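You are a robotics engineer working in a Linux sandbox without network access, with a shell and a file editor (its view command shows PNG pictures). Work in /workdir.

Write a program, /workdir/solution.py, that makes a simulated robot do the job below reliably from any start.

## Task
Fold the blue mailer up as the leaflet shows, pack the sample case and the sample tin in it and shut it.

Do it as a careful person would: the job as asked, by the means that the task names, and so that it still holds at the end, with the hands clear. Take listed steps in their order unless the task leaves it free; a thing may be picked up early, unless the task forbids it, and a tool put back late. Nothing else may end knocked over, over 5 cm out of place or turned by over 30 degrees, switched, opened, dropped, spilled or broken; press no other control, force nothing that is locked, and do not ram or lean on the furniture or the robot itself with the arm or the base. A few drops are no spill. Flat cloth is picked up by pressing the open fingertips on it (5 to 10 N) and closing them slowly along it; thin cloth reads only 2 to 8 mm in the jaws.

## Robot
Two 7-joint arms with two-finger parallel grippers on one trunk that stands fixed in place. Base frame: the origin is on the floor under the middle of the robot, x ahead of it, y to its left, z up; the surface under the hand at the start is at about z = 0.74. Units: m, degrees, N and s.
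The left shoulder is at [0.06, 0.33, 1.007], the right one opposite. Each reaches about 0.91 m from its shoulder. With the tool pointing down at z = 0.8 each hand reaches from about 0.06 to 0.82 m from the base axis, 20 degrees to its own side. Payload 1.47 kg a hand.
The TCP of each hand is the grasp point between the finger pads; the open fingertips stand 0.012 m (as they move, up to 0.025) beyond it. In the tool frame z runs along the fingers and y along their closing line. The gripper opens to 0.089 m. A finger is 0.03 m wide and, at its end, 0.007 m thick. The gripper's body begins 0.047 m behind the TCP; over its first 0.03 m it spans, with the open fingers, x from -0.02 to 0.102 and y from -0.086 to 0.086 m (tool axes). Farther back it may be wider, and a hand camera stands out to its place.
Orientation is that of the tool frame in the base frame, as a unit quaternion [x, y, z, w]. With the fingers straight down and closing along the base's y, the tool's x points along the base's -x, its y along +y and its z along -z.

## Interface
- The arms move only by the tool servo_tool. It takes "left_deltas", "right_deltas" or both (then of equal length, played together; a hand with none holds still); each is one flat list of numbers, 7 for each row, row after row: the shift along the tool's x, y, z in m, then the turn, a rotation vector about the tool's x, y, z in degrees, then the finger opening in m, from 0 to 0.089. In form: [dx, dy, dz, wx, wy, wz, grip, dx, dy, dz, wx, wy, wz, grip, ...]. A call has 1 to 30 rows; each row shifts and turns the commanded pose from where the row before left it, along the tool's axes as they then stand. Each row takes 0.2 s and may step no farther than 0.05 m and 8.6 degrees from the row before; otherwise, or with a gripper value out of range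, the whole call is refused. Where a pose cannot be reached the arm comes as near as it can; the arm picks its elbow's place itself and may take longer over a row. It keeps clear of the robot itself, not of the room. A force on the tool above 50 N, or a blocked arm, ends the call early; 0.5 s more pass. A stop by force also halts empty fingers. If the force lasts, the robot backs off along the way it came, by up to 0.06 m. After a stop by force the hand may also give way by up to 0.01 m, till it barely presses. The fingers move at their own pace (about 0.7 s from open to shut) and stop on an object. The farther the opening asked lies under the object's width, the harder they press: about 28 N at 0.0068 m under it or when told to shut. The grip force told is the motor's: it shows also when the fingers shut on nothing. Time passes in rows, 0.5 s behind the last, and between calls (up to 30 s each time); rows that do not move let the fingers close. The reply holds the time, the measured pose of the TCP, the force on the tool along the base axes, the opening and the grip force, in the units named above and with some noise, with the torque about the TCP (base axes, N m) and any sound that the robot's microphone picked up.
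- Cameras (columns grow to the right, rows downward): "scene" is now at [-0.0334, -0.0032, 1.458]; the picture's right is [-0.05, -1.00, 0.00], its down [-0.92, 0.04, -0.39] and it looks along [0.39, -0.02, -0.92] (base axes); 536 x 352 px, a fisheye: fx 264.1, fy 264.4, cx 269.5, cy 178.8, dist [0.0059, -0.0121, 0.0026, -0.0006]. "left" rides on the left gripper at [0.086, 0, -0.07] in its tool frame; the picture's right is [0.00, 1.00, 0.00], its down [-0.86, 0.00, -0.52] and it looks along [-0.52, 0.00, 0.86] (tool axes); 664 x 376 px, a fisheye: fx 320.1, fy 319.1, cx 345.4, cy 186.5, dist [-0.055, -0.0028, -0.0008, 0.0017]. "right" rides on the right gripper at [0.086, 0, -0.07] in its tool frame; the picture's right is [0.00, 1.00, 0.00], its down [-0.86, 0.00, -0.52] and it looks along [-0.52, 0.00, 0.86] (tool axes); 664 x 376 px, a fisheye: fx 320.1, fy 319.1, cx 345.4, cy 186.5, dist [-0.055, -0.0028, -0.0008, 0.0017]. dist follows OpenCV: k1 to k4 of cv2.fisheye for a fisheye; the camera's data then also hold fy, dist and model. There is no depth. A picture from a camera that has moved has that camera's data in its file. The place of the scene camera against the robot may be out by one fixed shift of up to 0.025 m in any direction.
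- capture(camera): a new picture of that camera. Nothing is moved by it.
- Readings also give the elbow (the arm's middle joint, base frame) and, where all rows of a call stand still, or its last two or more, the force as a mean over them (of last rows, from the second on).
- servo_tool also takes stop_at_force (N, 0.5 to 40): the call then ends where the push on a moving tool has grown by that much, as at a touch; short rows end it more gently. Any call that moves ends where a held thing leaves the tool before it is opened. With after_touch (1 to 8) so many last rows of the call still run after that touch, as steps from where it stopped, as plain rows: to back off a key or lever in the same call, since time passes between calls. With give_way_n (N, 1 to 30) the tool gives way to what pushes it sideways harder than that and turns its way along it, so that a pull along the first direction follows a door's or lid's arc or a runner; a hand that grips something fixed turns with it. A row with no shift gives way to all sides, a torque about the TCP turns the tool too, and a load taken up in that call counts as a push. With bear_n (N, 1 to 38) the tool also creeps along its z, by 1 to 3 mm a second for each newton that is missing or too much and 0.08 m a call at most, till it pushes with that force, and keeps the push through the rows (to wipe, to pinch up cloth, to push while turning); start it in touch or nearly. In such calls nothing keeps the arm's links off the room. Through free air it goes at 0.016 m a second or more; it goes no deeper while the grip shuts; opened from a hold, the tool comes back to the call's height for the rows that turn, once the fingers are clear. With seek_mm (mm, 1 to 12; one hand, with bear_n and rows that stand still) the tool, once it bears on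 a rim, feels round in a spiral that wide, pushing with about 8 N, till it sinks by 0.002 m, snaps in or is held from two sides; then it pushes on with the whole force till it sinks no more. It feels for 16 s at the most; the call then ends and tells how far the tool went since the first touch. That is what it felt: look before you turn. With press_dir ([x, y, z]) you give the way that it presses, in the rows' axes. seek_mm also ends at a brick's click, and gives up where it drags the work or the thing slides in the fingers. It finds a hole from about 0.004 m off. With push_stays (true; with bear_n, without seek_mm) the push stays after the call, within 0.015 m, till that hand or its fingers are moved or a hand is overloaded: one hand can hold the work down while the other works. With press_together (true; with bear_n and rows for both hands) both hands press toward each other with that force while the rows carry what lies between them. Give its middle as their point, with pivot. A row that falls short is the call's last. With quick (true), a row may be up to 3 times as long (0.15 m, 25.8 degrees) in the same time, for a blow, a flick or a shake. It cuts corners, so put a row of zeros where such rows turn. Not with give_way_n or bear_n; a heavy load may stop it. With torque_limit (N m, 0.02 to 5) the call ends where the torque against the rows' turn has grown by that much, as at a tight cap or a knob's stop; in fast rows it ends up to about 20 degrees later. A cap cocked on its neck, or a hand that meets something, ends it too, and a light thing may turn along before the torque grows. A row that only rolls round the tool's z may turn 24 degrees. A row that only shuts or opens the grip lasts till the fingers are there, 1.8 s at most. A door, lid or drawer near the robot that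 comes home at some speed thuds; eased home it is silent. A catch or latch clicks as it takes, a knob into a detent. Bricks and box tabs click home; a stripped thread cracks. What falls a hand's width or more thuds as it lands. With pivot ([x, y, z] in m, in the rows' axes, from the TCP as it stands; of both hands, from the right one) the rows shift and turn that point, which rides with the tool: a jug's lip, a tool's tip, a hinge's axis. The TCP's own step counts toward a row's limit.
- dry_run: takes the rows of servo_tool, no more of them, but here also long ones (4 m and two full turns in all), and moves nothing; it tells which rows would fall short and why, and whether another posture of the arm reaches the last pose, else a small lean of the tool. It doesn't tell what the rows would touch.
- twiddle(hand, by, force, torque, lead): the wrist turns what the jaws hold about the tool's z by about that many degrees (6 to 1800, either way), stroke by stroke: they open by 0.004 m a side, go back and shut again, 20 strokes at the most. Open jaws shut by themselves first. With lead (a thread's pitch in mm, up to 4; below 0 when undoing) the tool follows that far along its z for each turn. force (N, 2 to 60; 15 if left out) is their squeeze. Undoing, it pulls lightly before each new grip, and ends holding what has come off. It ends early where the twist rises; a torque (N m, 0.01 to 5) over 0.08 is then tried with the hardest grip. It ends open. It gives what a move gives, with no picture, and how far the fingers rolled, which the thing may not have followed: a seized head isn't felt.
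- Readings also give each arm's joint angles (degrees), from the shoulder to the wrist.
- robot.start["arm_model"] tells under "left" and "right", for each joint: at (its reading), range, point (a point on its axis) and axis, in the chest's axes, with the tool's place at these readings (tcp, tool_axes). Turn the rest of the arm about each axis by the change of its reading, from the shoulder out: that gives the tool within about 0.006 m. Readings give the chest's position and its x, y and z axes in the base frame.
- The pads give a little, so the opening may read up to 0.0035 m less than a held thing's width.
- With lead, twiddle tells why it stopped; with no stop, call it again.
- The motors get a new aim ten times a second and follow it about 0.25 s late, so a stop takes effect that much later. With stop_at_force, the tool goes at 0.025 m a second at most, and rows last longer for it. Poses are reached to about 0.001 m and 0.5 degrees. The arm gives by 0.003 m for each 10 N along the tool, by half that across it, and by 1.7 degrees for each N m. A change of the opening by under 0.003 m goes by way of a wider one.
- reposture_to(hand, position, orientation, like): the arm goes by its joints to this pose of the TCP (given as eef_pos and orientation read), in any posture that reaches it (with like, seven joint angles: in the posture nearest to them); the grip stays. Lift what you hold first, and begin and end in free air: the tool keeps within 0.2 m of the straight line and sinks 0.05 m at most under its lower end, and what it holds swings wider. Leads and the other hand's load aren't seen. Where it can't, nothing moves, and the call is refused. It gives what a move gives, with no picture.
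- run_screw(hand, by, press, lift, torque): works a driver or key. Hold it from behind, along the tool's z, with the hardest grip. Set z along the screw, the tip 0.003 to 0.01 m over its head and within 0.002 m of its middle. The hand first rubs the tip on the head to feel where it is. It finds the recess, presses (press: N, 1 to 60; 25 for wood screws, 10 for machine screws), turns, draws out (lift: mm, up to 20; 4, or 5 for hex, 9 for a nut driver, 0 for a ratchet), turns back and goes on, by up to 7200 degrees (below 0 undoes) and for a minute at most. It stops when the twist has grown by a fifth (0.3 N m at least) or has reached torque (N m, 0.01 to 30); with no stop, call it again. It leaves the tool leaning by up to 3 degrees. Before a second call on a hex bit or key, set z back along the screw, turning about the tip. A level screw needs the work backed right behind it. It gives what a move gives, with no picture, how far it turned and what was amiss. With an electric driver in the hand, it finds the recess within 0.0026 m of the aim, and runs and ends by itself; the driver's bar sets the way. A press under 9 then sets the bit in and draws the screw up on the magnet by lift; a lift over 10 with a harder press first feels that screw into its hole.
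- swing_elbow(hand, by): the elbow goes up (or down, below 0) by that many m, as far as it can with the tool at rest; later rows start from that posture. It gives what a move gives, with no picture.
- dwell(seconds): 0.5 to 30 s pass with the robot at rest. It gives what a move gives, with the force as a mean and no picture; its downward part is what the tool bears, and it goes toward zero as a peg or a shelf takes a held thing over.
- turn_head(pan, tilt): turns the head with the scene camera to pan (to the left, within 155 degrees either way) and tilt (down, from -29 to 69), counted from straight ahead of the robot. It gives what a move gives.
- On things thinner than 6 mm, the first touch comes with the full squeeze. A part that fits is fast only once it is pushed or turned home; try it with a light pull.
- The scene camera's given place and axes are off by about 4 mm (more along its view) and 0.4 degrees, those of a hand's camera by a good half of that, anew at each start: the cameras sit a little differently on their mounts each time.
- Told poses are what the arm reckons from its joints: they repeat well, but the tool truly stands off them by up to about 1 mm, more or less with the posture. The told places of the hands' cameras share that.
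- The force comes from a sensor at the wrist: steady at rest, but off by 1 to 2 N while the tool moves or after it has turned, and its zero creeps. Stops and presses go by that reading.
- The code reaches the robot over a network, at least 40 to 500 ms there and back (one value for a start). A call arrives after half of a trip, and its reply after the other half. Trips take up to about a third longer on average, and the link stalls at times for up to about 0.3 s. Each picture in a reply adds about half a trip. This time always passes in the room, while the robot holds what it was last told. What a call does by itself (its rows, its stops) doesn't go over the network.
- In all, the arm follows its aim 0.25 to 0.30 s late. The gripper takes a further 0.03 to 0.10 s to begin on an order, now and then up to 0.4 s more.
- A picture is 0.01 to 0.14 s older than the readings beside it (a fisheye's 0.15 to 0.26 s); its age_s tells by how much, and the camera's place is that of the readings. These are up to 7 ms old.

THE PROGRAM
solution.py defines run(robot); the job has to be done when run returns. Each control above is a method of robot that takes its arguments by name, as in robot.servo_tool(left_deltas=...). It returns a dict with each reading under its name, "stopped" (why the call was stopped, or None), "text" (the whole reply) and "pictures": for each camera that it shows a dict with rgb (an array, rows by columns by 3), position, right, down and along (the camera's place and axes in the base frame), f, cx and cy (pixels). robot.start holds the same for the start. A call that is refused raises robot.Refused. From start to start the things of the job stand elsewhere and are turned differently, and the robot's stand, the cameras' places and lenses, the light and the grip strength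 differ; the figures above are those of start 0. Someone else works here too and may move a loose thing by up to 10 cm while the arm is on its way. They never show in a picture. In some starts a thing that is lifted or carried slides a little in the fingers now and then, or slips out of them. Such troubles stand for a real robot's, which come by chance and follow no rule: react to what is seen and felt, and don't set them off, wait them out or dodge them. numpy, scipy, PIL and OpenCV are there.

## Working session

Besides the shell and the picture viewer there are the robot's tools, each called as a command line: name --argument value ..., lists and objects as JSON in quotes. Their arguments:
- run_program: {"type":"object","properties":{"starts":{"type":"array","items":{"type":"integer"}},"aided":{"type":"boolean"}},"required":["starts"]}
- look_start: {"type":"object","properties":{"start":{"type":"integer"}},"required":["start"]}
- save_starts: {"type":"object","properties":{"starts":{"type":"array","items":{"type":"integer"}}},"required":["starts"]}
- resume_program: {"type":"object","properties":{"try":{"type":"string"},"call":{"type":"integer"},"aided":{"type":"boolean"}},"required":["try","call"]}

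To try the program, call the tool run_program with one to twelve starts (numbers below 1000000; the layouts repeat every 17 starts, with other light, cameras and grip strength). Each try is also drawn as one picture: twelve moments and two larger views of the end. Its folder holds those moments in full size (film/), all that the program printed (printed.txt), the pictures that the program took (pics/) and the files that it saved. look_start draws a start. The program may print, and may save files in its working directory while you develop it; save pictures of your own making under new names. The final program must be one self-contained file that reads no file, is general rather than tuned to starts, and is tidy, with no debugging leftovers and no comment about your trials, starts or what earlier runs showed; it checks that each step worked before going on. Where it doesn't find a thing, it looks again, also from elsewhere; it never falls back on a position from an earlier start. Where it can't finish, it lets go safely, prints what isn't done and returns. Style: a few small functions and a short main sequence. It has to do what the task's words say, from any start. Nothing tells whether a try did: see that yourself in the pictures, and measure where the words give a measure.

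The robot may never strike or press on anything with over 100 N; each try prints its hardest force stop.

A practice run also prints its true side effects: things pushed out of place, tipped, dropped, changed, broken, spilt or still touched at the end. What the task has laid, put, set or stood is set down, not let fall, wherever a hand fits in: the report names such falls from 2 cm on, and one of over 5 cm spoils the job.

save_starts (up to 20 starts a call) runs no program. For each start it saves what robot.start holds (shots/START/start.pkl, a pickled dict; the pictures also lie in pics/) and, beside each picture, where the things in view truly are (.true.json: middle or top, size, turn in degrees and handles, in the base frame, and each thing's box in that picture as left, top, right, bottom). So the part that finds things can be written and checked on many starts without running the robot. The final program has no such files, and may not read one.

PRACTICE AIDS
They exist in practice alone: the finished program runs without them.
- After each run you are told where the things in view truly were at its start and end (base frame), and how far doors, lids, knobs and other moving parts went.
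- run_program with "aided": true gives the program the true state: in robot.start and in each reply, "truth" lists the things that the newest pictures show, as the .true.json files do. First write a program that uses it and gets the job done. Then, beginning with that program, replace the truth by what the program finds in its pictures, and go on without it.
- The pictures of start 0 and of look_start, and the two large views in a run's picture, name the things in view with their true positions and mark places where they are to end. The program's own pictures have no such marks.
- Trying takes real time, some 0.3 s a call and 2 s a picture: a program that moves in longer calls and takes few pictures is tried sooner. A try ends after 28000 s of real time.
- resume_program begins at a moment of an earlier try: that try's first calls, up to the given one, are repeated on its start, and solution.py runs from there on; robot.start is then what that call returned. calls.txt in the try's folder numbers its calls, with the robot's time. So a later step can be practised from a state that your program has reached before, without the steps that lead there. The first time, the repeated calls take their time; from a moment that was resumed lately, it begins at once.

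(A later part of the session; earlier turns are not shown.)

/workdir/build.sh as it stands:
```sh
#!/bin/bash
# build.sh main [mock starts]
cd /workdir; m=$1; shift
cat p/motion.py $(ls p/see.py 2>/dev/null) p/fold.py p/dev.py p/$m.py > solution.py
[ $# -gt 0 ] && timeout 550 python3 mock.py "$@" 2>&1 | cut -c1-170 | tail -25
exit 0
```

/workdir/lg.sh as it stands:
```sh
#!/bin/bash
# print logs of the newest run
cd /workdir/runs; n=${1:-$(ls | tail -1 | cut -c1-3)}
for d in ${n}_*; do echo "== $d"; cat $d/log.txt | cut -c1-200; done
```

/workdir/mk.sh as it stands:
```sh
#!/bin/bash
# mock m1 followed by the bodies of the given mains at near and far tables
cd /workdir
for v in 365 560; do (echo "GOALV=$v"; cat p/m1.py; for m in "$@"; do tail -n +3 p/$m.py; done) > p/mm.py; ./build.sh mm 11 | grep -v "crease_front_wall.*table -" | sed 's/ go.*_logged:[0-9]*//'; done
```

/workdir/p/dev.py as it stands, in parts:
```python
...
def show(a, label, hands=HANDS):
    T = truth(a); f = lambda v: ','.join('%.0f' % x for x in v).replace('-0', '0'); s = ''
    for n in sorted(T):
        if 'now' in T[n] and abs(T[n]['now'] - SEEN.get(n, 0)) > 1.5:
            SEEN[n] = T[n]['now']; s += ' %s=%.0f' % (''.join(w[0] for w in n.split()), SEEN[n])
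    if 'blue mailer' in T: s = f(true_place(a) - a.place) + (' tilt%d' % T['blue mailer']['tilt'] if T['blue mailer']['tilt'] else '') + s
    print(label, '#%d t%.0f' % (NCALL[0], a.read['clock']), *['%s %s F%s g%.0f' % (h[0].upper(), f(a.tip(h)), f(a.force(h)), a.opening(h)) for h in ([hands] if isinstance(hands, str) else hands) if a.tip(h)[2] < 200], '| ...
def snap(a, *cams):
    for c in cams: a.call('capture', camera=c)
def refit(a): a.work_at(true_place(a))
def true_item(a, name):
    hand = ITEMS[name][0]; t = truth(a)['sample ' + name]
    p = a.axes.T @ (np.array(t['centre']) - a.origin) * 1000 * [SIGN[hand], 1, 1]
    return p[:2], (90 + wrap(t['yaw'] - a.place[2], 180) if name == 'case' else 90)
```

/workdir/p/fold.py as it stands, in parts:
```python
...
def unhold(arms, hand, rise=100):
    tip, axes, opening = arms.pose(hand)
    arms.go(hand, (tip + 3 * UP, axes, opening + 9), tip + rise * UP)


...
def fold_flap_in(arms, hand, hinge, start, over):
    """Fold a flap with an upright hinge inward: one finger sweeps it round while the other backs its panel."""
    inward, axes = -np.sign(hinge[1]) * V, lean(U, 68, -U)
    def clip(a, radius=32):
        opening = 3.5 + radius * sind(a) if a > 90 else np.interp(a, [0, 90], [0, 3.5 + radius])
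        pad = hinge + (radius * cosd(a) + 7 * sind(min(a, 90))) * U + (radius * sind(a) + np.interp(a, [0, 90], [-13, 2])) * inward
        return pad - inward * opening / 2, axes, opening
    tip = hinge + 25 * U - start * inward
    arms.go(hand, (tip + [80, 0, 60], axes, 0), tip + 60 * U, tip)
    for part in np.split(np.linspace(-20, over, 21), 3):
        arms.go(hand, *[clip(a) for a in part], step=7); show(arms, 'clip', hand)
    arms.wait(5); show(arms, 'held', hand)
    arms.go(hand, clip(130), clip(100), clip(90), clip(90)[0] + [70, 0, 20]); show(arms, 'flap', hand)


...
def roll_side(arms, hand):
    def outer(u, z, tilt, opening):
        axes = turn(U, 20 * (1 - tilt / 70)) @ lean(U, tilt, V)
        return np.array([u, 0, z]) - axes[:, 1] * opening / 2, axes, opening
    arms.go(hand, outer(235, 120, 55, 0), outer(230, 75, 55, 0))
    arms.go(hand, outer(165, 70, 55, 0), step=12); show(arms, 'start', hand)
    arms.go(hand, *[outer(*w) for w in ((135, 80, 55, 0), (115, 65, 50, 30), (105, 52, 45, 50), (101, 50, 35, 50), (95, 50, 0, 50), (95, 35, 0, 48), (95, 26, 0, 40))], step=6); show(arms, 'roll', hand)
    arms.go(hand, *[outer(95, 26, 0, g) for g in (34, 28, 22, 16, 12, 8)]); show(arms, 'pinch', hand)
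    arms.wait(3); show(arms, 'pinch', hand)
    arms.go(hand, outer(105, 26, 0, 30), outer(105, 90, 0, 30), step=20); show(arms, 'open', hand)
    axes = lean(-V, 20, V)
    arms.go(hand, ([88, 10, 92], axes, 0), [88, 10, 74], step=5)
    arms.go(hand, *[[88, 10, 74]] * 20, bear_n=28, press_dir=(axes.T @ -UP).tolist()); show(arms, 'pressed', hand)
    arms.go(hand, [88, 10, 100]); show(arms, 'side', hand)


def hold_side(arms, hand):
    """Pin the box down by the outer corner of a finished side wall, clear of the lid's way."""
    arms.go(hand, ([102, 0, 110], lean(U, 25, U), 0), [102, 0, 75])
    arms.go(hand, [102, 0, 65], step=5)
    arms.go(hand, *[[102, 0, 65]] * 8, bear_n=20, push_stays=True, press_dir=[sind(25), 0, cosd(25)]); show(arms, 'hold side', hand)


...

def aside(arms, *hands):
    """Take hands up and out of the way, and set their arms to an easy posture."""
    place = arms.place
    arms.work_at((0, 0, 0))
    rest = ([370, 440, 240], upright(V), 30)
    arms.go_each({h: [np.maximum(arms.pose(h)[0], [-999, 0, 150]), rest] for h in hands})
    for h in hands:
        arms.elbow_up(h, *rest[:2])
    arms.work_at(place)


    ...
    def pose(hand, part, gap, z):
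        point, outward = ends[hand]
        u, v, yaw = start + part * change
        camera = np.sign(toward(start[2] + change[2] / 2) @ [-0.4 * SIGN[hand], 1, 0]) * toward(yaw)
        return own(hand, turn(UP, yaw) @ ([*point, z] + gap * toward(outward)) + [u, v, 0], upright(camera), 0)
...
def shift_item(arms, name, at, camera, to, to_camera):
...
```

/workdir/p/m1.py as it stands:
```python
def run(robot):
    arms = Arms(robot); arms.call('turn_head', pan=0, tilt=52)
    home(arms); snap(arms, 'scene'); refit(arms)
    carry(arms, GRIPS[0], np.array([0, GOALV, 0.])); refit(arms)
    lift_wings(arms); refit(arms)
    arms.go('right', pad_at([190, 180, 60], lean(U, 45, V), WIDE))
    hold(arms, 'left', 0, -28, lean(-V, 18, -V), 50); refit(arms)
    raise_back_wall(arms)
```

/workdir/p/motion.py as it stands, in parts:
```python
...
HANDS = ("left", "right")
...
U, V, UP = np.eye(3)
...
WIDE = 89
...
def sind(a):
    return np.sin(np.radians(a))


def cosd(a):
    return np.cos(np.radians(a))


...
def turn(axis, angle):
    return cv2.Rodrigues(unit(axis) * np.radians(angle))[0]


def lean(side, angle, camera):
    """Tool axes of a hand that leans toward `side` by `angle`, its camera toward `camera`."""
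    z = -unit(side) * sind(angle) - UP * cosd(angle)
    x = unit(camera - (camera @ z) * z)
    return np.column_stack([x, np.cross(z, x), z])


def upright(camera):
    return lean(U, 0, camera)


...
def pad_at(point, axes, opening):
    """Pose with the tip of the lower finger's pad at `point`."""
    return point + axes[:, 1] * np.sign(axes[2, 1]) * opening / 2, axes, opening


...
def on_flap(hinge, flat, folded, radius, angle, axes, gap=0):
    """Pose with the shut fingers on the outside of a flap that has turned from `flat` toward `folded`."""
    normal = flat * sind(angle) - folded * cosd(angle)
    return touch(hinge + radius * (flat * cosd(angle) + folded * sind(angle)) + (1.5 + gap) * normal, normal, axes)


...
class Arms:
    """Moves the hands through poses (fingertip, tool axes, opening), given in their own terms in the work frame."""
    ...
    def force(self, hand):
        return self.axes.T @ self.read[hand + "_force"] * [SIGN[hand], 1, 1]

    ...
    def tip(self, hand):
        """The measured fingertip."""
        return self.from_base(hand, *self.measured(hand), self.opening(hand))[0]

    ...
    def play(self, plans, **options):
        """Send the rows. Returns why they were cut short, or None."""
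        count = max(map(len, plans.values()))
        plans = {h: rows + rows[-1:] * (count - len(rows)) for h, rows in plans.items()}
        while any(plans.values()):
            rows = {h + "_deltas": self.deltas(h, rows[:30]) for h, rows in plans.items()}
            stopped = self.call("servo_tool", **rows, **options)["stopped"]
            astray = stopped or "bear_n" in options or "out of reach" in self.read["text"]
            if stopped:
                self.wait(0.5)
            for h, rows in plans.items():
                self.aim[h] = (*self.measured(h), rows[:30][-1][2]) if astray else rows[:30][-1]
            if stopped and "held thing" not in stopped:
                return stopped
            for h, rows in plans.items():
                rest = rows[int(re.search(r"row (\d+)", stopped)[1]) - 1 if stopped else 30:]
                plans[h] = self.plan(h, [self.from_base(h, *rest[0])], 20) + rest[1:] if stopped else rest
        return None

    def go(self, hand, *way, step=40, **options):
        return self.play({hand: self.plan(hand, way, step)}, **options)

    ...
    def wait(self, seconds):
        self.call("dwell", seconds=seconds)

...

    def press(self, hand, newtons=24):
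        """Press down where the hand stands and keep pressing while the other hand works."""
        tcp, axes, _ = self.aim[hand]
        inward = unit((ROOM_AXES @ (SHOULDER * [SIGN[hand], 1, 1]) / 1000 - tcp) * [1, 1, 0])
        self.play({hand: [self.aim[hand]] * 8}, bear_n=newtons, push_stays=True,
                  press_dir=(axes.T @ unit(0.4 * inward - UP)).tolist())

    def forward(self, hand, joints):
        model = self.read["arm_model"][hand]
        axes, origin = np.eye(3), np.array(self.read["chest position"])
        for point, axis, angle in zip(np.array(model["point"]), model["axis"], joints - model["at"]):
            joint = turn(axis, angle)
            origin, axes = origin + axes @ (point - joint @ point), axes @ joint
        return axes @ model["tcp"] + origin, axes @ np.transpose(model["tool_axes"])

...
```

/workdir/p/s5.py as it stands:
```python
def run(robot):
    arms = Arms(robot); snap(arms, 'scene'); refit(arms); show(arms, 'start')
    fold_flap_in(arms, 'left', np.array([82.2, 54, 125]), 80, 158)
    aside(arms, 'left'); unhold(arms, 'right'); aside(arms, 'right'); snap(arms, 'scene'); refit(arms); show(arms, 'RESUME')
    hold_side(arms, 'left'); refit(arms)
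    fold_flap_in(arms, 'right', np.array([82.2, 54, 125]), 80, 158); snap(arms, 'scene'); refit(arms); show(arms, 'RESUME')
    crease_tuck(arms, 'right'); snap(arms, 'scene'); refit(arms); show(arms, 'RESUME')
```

```bash
cd /workdir && grep -E "gripped|carried" runs/027_start11/log.txt
python3 - <<'E'
s=open('p/motion.py').read()
a=s.index('    def press');b=s.index('    def forward')
s=s[:a]+'''    def press(self, hand, newtons=24, depth=30):
        """Lower the hand till it presses straight down with about this force. Returns whether it does."""
        floor = self.pose(hand)[0][2] - depth
        for _ in range(12):
            excess = self.force(hand) - newtons * UP
            if abs(excess[2]) < 2.5 and np.linalg.norm(excess) < 5 or self.pose(hand)[0][2] < floor:
                break
            self.go(hand, self.pose(hand)[0] + np.clip(excess / [2.5, 2.5, 3.5], -5, 5), step=2.5)
        return self.force(hand)[2] > newtons / 2

'''+s[b:]
s=s.replace(''' or "bear_n" in options''','')
open('p/motion.py','w').write(s)
s=open('p/fold.py').read()
s=s.replace("clip(130), clip(100), clip(90), clip(90)[0] + [70, 0, 20]);","clip(over)[0] + 45 * U, clip(over)[0] + [100, 0, 20], step=15);")
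s=s.replace("""arms.go(hand, *[[88, 10, 74]] * 20, bear_n=28, press_dir=(axes.T @ -UP).tolist());""","""arms.press(hand, 28); show(arms, 'pressed', hand); arms.wait(3);""")
s=s.replace("""arms.go(hand, *[[102, 0, 65]] * 8, bear_n=20, push_stays=True, press_dir=[sind(25), 0, cosd(25)]);""","arms.press(hand, 20);")
s=s.replace("""    tip, axes, opening = arms.pose(hand)
    arms.go(hand, (tip + 3 * UP, axes, opening + 9), tip + rise * UP)""","""    arms.go(hand, arms.tip(hand) + 5 * UP, arms.tip(hand) + rise * UP)""")
open('p/fold.py','w').write(s)
E
cat > p/t.py <<'E'
def run(robot):
    arms = Arms(robot); snap(arms, 'scene'); refit(arms); show(arms, 'start')
    unhold(arms, 'right'); aside(arms, 'right'); hold_side(arms, 'right')
    hand = 'left'; axes = lean(-V, 20, V)
    arms.go(hand, ([88, 10, 92], axes, 0), [88, 10, 74], step=5)
    arms.press(hand, 28); show(arms, 'pressed'); arms.wait(3); show(arms, 'pressed')
    arms.go(hand, [88, 10, 100]); aside(arms, hand); snap(arms, 'scene'); show(arms, 'side'); refit(arms)
E
tail -n +3 p/s5.py >> p/t.py; ./build.sh t
```

```text
gripped #22 t189 L 237,404,0 F25,0,6 g0 R 241,408,0 F27,1,8 g0 | 2,406,0
carried #23 t194 L 239,529,0 F18,-3,5 g0 R 239,528,0 F18,-5,9 g0 | 0,529,0
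```

resume_program --try "027_start11" --call 155 --aided true

```text
start 11: the program ran to its end; ended at 577 s after 58 calls; force stops 0; side effects: sample mailer left side is still touched; sample mailer left roll is still touched; picture: runs/028_start11/film.png
truly, at the start (base frame, m): blue mailer middle [0.451, -0.105, 0.741], turned -95.0 degrees; sample case middle [0.595, -0.343, 0.749], turned 97.0 degrees; blue mailer inside top [0.455, -0.105, 0.743], turned -95.0 degrees; sample tin middle [0.409, 0.274, 0.749], turned -132.0 degrees; blue mailer left inner wall middle [0.467, 0.088, 0.741], turned to 0.0 degrees (shut 90.0, open 0.0); blue mailer left wall top middle [0.464, 0.054, 0.741], turned to 0.0 degrees (shut 90.0, open 0.0); blue mailer left outer wall middle [0.461, 0.02, 0.741], turned to -0.0 degrees (shut 90.0, open 0.0); blue mailer right outer wall middle [0.441, -0.23, 0.741], turned to -0.0 degrees (shut 90.0, open 0.0); blue mailer right front ear middle [0.358, -0.211, 0.741], turned to -0.0 degrees (shut 90.0, open 0.0); blue mailer left front ear middle [0.377, 0.015, 0.741], turned to -0.0 degrees (shut 90.0, open 0.0); blue mailer right wall top middle [0.438, -0.264, 0.741], turned to 0.0 degrees (shut 90.0, open 0.0); blue mailer right inner wall middle [0.435, -0.298, 0.741], turned to 0.0 degrees (shut 90.0, open 0.0); blue mailer left back ear middle [0.544, 0.001, 0.741], turned to 0.0 degrees (shut 90.0, open 0.0); blue mailer right back ear middle [0.526, -0.225, 0.741], turned to 0.0 degrees (shut 90.0, open 0.0); blue mailer front wall middle [0.366, -0.098, 0.741], turned to 0.0 degrees (shut 90.0, open 0.0); blue mailer back wall middle [0.537, -0.112, 0.741], turned to -0.0 degrees (shut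 90.0, open 0.0)
truly, at the end (base frame, m): blue mailer middle [0.51, 0.005, 0.741], turned -89.0 degrees; sample case middle [0.408, -0.473, 0.749], turned 180.0 degrees; blue mailer inside top [0.514, 0.005, 0.743], turned -89.0 degrees; sample tin middle [0.403, 0.468, 0.749], turned -133.0 degrees; blue mailer left wall top middle [0.509, 0.095, 0.804], turned to 93.2 degrees (shut 90.0, open 0.0); blue mailer left outer wall middle [0.509, 0.098, 0.773], turned to 89.6 degrees (shut 90.0, open 0.0); blue mailer left inner wall middle [0.509, 0.091, 0.773], turned to 86.2 degrees (shut 90.0, open 0.0); blue mailer left back ear middle [0.542, 0.095, 0.774], turned to 89.4 degrees (shut 90.0, open 0.0); blue mailer left front ear middle [0.477, 0.094, 0.772], turned to 89.5 degrees (shut 90.0, open 0.0); blue mailer tuck flap middle [0.621, 0.006, 0.915], turned to 57.3 degrees (shut 90.0, open 0.0); blue mailer left lid wing middle [0.581, 0.089, 0.86], turned to 85.5 degrees (shut 90.0, open 0.0); blue mailer back wall middle [0.567, 0.005, 0.773], turned to 84.8 degrees (shut 90.0, open 0.0); blue mailer front wall middle [0.455, 0.004, 0.773], turned to 88.2 degrees (shut 90.0, open 0.0); blue mailer lid middle [0.6, 0.006, 0.847], turned to -31.1 degrees (shut 90.0, open 0.0); blue mailer right lid wing middle [0.583, -0.078, 0.86], turned to 85.2 degrees (shut 90.0, open 0.0); blue mailer right wall top middle [0.511, -0.086, 0.804], turned to 92.4 degrees (shut 90.0, open 0.0)
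truly, parts that move: blue mailer left inner wall turns from 90 (shut) to 0 (open) degrees: 0 at the start, 0 to 109.8 on the way, 86.2 at the end; blue mailer left wall top turns from 90 (shut) to 0 (open) degrees: 0 at the start, 0 to 99 on the way, 93.2 at the end; blue mailer left outer wall turns from 90 (shut) to 0 (open) degrees: -0 at the start, -0 to 90.4 on the way, 89.6 at the end; blue mailer right outer wall turns from 90 (shut) to 0 (open) degrees: -0 at the start, -0.1 to 90.4 on the way, 89.6 at the end; blue mailer right front ear turns from 90 (shut) to 0 (open) degrees: -0 at the start, -33.8 to 153.8 on the way, 89.5 at the end; blue mailer left front ear turns from 90 (shut) to 0 (open) degrees: -0 at the start, -33.8 to 152.4 on the way, 89.5 at the end; blue mailer right wall top turns from 90 (shut) to 0 (open) degrees: 0 at the start, 0 to 99 on the way, 92.4 at the end; blue mailer right inner wall turns from 90 (shut) to 0 (open) degrees: 0 at the start, 0 to 110.6 on the way, 86.9 at the end
```

```bash
cd /workdir && ./lg.sh
```

```text
== 028_start11
start #1 t454 L 88,-1,90 F0,0,0 g30 R 101,1,61 F1,-3,19 g0 | 0,0,0 bw=88 fw=88 lfe=90 liw=104 low=90 l=-35 rbe=90 rfe=90 riw=87 rlw=18 row=90 rwt=93
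hold side #11 t470 R 102,0,61 F1,-1,18 g0 | 0,0,0
   > heard click, click
pressed #19 t479 L 87,10,70 F1,-2,26 g0 R 102,0,61 F1,0,16 g0 | 0,0,0 liw=86
pressed #20 t483 L 87,10,70 F0,-2,26 g0 R 102,0,61 F1,0,16 g0 | 0,0,0
side #24 t488 R 102,0,61 F2,-1,17 g0 | 0,0,0 lwt=93
clip #26 t497 L 114,49,125 F1,1,0 g13 | -1,-3,2 tilt1 llw=34 l=-3 rlw=8
clip #27 t500 L 87,37,124 F2,1,0 g36 | -1,-4,3 tilt2 llw=87 l=1 rlw=5
clip #28 t502 L 62,47,124 F3,0,1 g16 | 0,-4,3 tilt4 llw=147 l=-3 rlw=10
held #29 t507 L 62,47,124 F3,1,1 g16 | -1,-4,3 tilt4
flap #30 t509 L 159,47,145 F0,0,-1 g15 | -3,-9,5 tilt2 llw=86 l=-10 rlw=12
RESUME #36 t522 | 0,0,0
hold side #43 t532 L 102,2,61 F1,-2,18 g0 | 0,0,0
clip #45 t540 R 114,52,125 F1,2,0 g13 | 0,0,0 tilt1 l=3 rlw=32
clip #46 t543 R 87,39,125 F3,1,0 g35 | 0,0,0 tilt3 l=11 rlw=81
clip #47 t545 R 61,49,126 F3,1,1 g16 | 0,0,0 tilt3 l=1 rlw=146
held #48 t551 R 61,49,126 F3,1,1 g16 | 0,1,0 tilt3
flap #49 t553 R 160,48,145 F1,0,0 g16 | 2,-2,-2 l=-2 rlw=85
RESUME #50 t553 L 104,2,60 F0,1,15 g0 R 156,56,145 F1,0,0 g16 | 0,0,0
over tuck #52 t562 R 15,70,173 F0,0,0 g87 | 0,0,0
gripped #53 t564 R 15,70,174 F1,0,0 g5 | 0,0,0 l=-6 tf=2
bent #54 t569 R 15,152,109 F1,3,6 g6 | 0,0,0 bw=85 l=-60 tf=112
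eased #56 t575 R 15,121,150 F1,0,0 g5 | 0,-1,-1 l=-31 tf=57
tuck #57 t576 | 0,-1,-1
RESUME #58 t576 L 104,1,60 F1,0,15 g0 | 0,0,0
```

```bash
cd /workdir && python3 - <<'E'
s=open('p/fold.py').read()
s=s.replace("def aside(",'''def shut_lid(arms, hand):
    hinge = np.array([0, 54, 64.6])
    def on_lid(a, gap=0):
        return on_flap(hinge, UP, -V, 88, a, upright(U), gap)
    def on_tuck(lid, tuck, gap=0):
        point = hinge + turn(U, lid) @ ([0, 0, 104.6] + turn(U, tuck) @ [0, 1.5 + gap, 32])
        return pad_at(point, lean(-V, 8, U), WIDE)
    arms.go(hand, ([0, 150, 240], lean(-V, 10, U), 0), [0, 150, 135]); show(arms, 'behind', hand)
    arms.go(hand, on_lid(8), *[on_lid(a) for a in range(12, 69, 4)], step=8); show(arms, 'forward', hand)
    arms.wait(4)
    arms.go(hand, on_lid(50), on_lid(30), on_lid(30, 40), step=12); snap(arms, 'scene'); show(arms, 'let go', hand); refit(arms)
    arms.go(hand, on_tuck(38, 57, 40), on_tuck(38, 57, 8)); show(arms, 'over', hand)
    for w in ((38, 57), (44, 80), (50, 100), (54, 112), (62, 113), (69, 112)):
        arms.go(hand, on_tuck(*w), step=3); show(arms, 'tuck', hand)
    snap(arms, hand)
    arms.go(hand, on_tuck(69, 112, 18), on_tuck(69, 112, 18)[0] + 70 * UP, step=8); show(arms, 'let go', hand)
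    arms.go(hand, on_lid(60, 25), on_lid(60)); show(arms, 'over', hand)
    for a in (75, 85, 91):
        arms.go(hand, on_lid(a), step=3); show(arms, 'down', hand)
    arms.wait(8)
    arms.go(hand, on_lid(90, 80), step=10); snap(arms, hand); show(arms, 'shut', hand)


def aside(''')
s=s.replace("230.5","239")
open('p/fold.py','w').write(s)
E
cat > p/s6.py <<'E'
def run(robot):
    arms = Arms(robot); snap(arms, 'scene'); refit(arms); show(arms, 'start')
    unhold(arms, 'left'); aside(arms, *HANDS); snap(arms, 'scene'); refit(arms)
    shift_item(arms, 'case', *true_item(arms, 'case'), (31, 4), -90); aside(arms, 'right'); snap(arms, 'scene'); refit(arms)
    shift_item(arms, 'tin', *true_item(arms, 'tin'), (36, 2), -45); aside(arms, 'left'); snap(arms, 'scene'); refit(arms); show(arms, 'RESUME')
E
cat > p/s7.py <<'E'
def run(robot):
    arms = Arms(robot); snap(arms, 'scene'); refit(arms); show(arms, 'start')
    hold_side(arms, 'left'); refit(arms)
    shut_lid(arms, 'right')
    unhold(arms, 'left'); aside(arms, *HANDS); arms.wait(20); snap(arms, 'scene'); show(arms, 'end')
E
./mk.sh s2 s3 s4 s5 s6 s7 | grep -E "shift_item|shut_lid|mock|Error"; (cat p/s6.py; tail -n +3 p/s7.py) > p/t.py; ./build.sh t; tail -1 runs/028_start11/calls.txt
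```

```text
MOCK call 252 run:540 shift_item:450 short 0 hands 298 table 32 ('left', [18, 29, 15, 107, -11, 45, 174])
MOCK call 253 run:540 shift_item:450 short 0 hands 312 table 30 ('left', [19, 31, 14, 107, -11, 43, 174])
MOCK call 254 run:540 shift_item:451 short 0 hands 312 table 8 ('left', [20, 34, 13, 108, -11, 40, 174])
MOCK call 255 run:540 shift_item:453 short 0 hands 296 table 8 ('left', [18, 21, 16, 102, -7, 58, 171])
mock ok 11 293 calls 778 s
MOCK call 252 run:540 shift_item:450 short 0 hands 307 table 32 ('left', [19, 33, 13, 100, -9, 47, 171])
MOCK call 253 run:540 shift_item:450 short 0 hands 316 table 30 ('left', [20, 35, 12, 100, -10, 45, 172])
MOCK call 254 run:540 shift_item:451 short 0 hands 317 table 8 ('left', [20, 38, 12, 101, -11, 43, 172])
MOCK call 255 run:540 shift_item:453 short 0 hands 305 table 8 ('left', [18, 25, 14, 95, -7, 60, 170])
MOCK call 267 run:542 shut_lid:379 short 4 hands 104 table 38 ('right', [24, 52, 8, 54, -12, 66, 123])
mock ok 11 293 calls 778 s
213 576.5 s capture
```

```bash
cd /workdir && sed -i 's/(36, 2), -45/(36, 2), -135/' p/s6.py && sed -i 's/88, a, upright(U), gap/88, a, lean(U, 20, U), gap/; s/(\[0, 150, 240\], lean(-V, 10, U), 0)/([0, 150, 240], lean(U, 20, U), 0)/' p/fold.py; (cat p/s6.py; tail -n +3 p/s7.py) > p/t.py; ./build.sh t
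```

```text
(no output)
```

resume_program --try "028_start11" --call 213 --aided true

```text
start 11: the program crashed; ended at 690 s after 52 calls; force stops 1, the hardest at 50 N; side effects: sample mailer lid is still touched; sample mailer flap is still touched; picture: runs/029_start11/film.png
truly, at the start (base frame, m): blue mailer middle [0.451, -0.105, 0.741], turned -95.0 degrees; sample case middle [0.595, -0.343, 0.749], turned 97.0 degrees; blue mailer inside top [0.455, -0.105, 0.743], turned -95.0 degrees; sample tin middle [0.409, 0.274, 0.749], turned -132.0 degrees; blue mailer left inner wall middle [0.467, 0.088, 0.741], turned to 0.0 degrees (shut 90.0, open 0.0); blue mailer left wall top middle [0.464, 0.054, 0.741], turned to 0.0 degrees (shut 90.0, open 0.0); blue mailer left outer wall middle [0.461, 0.02, 0.741], turned to -0.0 degrees (shut 90.0, open 0.0); blue mailer right outer wall middle [0.441, -0.23, 0.741], turned to -0.0 degrees (shut 90.0, open 0.0); blue mailer right front ear middle [0.358, -0.211, 0.741], turned to -0.0 degrees (shut 90.0, open 0.0); blue mailer left front ear middle [0.377, 0.015, 0.741], turned to -0.0 degrees (shut 90.0, open 0.0); blue mailer right wall top middle [0.438, -0.264, 0.741], turned to 0.0 degrees (shut 90.0, open 0.0); blue mailer right inner wall middle [0.435, -0.298, 0.741], turned to 0.0 degrees (shut 90.0, open 0.0); blue mailer left back ear middle [0.544, 0.001, 0.741], turned to 0.0 degrees (shut 90.0, open 0.0); blue mailer right back ear middle [0.526, -0.225, 0.741], turned to 0.0 degrees (shut 90.0, open 0.0); blue mailer front wall middle [0.366, -0.098, 0.741], turned to 0.0 degrees (shut 90.0, open 0.0); blue mailer back wall middle [0.537, -0.112, 0.741],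 turned to -0.0 degrees (shut 90.0, open 0.0)
truly, at the end (base frame, m): blue mailer middle [0.389, 0.017, 0.742], turned -104.0 degrees; sample case middle [0.389, -0.015, 0.752], turned -15.0 degrees; blue mailer inside top [0.392, 0.016, 0.743], turned -104.0 degrees; sample tin middle [0.401, 0.051, 0.752], turned 77.0 degrees; blue mailer lid middle [0.439, 0.004, 0.857], turned to -0.7 degrees (shut 90.0, open 0.0); blue mailer tuck flap middle [0.411, 0.011, 0.907], turned to 93.2 degrees (shut 90.0, open 0.0); blue mailer left back ear middle [0.439, 0.097, 0.771], turned to 89.5 degrees (shut 90.0, open 0.0); blue mailer left lid wing middle [0.437, 0.091, 0.857], turned to 85.5 degrees (shut 90.0, open 0.0); blue mailer right lid wing middle [0.396, -0.072, 0.857], turned to 85.2 degrees (shut 90.0, open 0.0); blue mailer left wall top middle [0.411, 0.104, 0.805], turned to 93.6 degrees (shut 90.0, open 0.0); blue mailer left outer wall middle [0.412, 0.108, 0.774], turned to 89.6 degrees (shut 90.0, open 0.0); blue mailer left inner wall middle [0.41, 0.101, 0.774], turned to 85.7 degrees (shut 90.0, open 0.0); blue mailer back wall middle [0.44, 0.004, 0.773], turned to 91.2 degrees (shut 90.0, open 0.0); blue mailer right wall top middle [0.366, -0.071, 0.804], turned to 92.0 degrees (shut 90.0, open 0.0); blue mailer left front ear middle [0.381, 0.112, 0.773], turned to 89.5 degrees (shut 90.0, open 0.0); blue mailer front wall middle [0.335, 0.03, 0.773], turned to 88.2 degrees (shut 90.0, open 0.0)
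truly, parts that move: blue mailer left inner wall turns from 90 (shut) to 0 (open) degrees: 0 at the start, 0 to 104.1 on the way, 85.7 at the end; blue mailer left wall top turns from 90 (shut) to 0 (open) degrees: 0 at the start, 0 to 94.1 on the way, 93.6 at the end; blue mailer left outer wall turns from 90 (shut) to 0 (open) degrees: -0 at the start, -0 to 90.4 on the way, 89.6 at the end; blue mailer right outer wall turns from 90 (shut) to 0 (open) degrees: -0 at the start, -0 to 90.4 on the way, 89.5 at the end; blue mailer right front ear turns from 90 (shut) to 0 (open) degrees: -0 at the start, -0 to 90 on the way, 89.5 at the end; blue mailer left front ear turns from 90 (shut) to 0 (open) degrees: -0 at the start, -0 to 90 on the way, 89.5 at the end; blue mailer right wall top turns from 90 (shut) to 0 (open) degrees: 0 at the start, 0 to 92.7 on the way, 92 at the end; blue mailer right inner wall turns from 90 (shut) to 0 (open) degrees: 0 at the start, 0 to 87.4 on the way, 87.4 at the end
Traceback (most recent call last):
  File "solution.py", line 509, in run
    shut_lid(arms, 'right')
    ~~~~~~~~^^^^^^^^^^^^^^^
  File "solution.py", line 390, in shut_lid
    arms.go(hand, on_lid(a), step=3); show(arms, 'down', hand)
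    ~~~~~~~^^^^^^^^^^^^^^^^^^^^^^^^^
  File "solution.py", line 190, in go
    return self.play({hand: self.plan(hand, way, step)}, **options)
           ~~~~~~~~~^^^^^^^^^^^^^^^^^^^^^^^^^^^^^^^^^^^^^^^^^^^^^^^
  File "solution.py", line 176, in play
    stopped = self.call("servo_tool", **rows, **options)["stopped"]
              ~~~~~~~~~^^^^^^^^^^^^^^^^^^^^^^^^^^^^^^^^^
  File "solution.py", line 468, in _logged
    if 'passed its limit' in r['stopped'] and HALT: raise Failed('force')
                                                    ^^^^^^^^^^^^^^^^^^^^^
<run_path>.Failed: force
```

```bash
cd /workdir && ./lg.sh
```

```text
== 029_start11
start #1 t576 L 105,2,60 F1,0,15 g0 | 0,0,0 bw=85 fw=88 lbe=89 lfe=90 liw=86 llw=86 low=90 lwt=93 l=-31 rlw=85 rwt=92 tf=57
grasp #9 t590 R 476,-110,5 F1,0,-1 g45 | 0,0,0 rbe=89 rfe=90 riw=87 row=90
   ! stopped in row 11 (right hand): the force on the tool changed by as much as was asked; the commanded pose now lies on the row's line, as far along as 
down #13 t603 R 32,7,6 F0,0,1 g45 | 1,0,0
put #14 t606 R 31,4,145 F0,0,0 g51 | 4,-1,0
grasp #20 t619 L 469,-99,5 F0,0,-1 g51 | 0,0,0
   ! stopped in row 10 (left hand): the force on the tool changed by as much as was asked; the commanded pose now lies on the row's line, as far along as t
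down #24 t631 L 36,2,5 F0,0,0 g51 | 0,0,0
put #25 t634 L 36,2,144 F0,0,0 g58 | 0,0,0
RESUME #28 t640 | 0,0,0
hold side #35 t650 L 101,0,61 F1,-2,18 g0 | 0,0,0
behind #36 t654 R 1,149,136 F0,0,2 g0 | 0,0,0 l=-37 tf=75
forward #37 t660 R -1,-25,109 F-1,0,6 g0 | -7,-70,-21 bw=91 l=21 tf=64
let go #40 t668 R 0,52,166 F0,0,0 g0 | -8,-70,-21 l=5
over #41 t670 R -1,0,160 F0,0,0 g89 | 0,0,0
tuck #42 t671 R 0,0,151 F0,0,0 g89 | 0,0,0
tuck #43 t674 R 0,-2,129 F0,0,0 g89 | 0,0,0 l=9
tuck #44 t676 R 0,0,111 F-1,-1,2 g89 | 0,0,0 tf=81
tuck #45 t677 R 0,4,105 F1,-2,8 g89 | 1,0,0 l=11 tf=86
   JOINTS 46 right [ 35.  14.  10. 122. -17.  41. 167.]
tuck #46 t679 R -1,5,101 F5,0,20 g89 | 0,1,0 tilt9 l=25 tf=83
   JOINTS 47 right [ 36.  14.   9. 122. -19.  40. 170.]
tuck #47 t680 R -2,6,98 F10,1,32 g89 | 0,1,0 tilt11 l=29
let go #49 t683 R 0,-19,146 F0,0,0 g89 | -3,-16,0 l=7 tf=64
over #50 t686 R -3,-12,136 F-1,2,22 g56 | -7,-46,6 l=-2 tf=72
down #51 t688 R -2,-20,120 F5,3,30 g60 | -7,-46,6 l=2 tf=86
   ! stopped in row 6 (right hand): the force on the tool passed its limit at 50 N (the readings are from after the stop); the commanded pose is now the me
```

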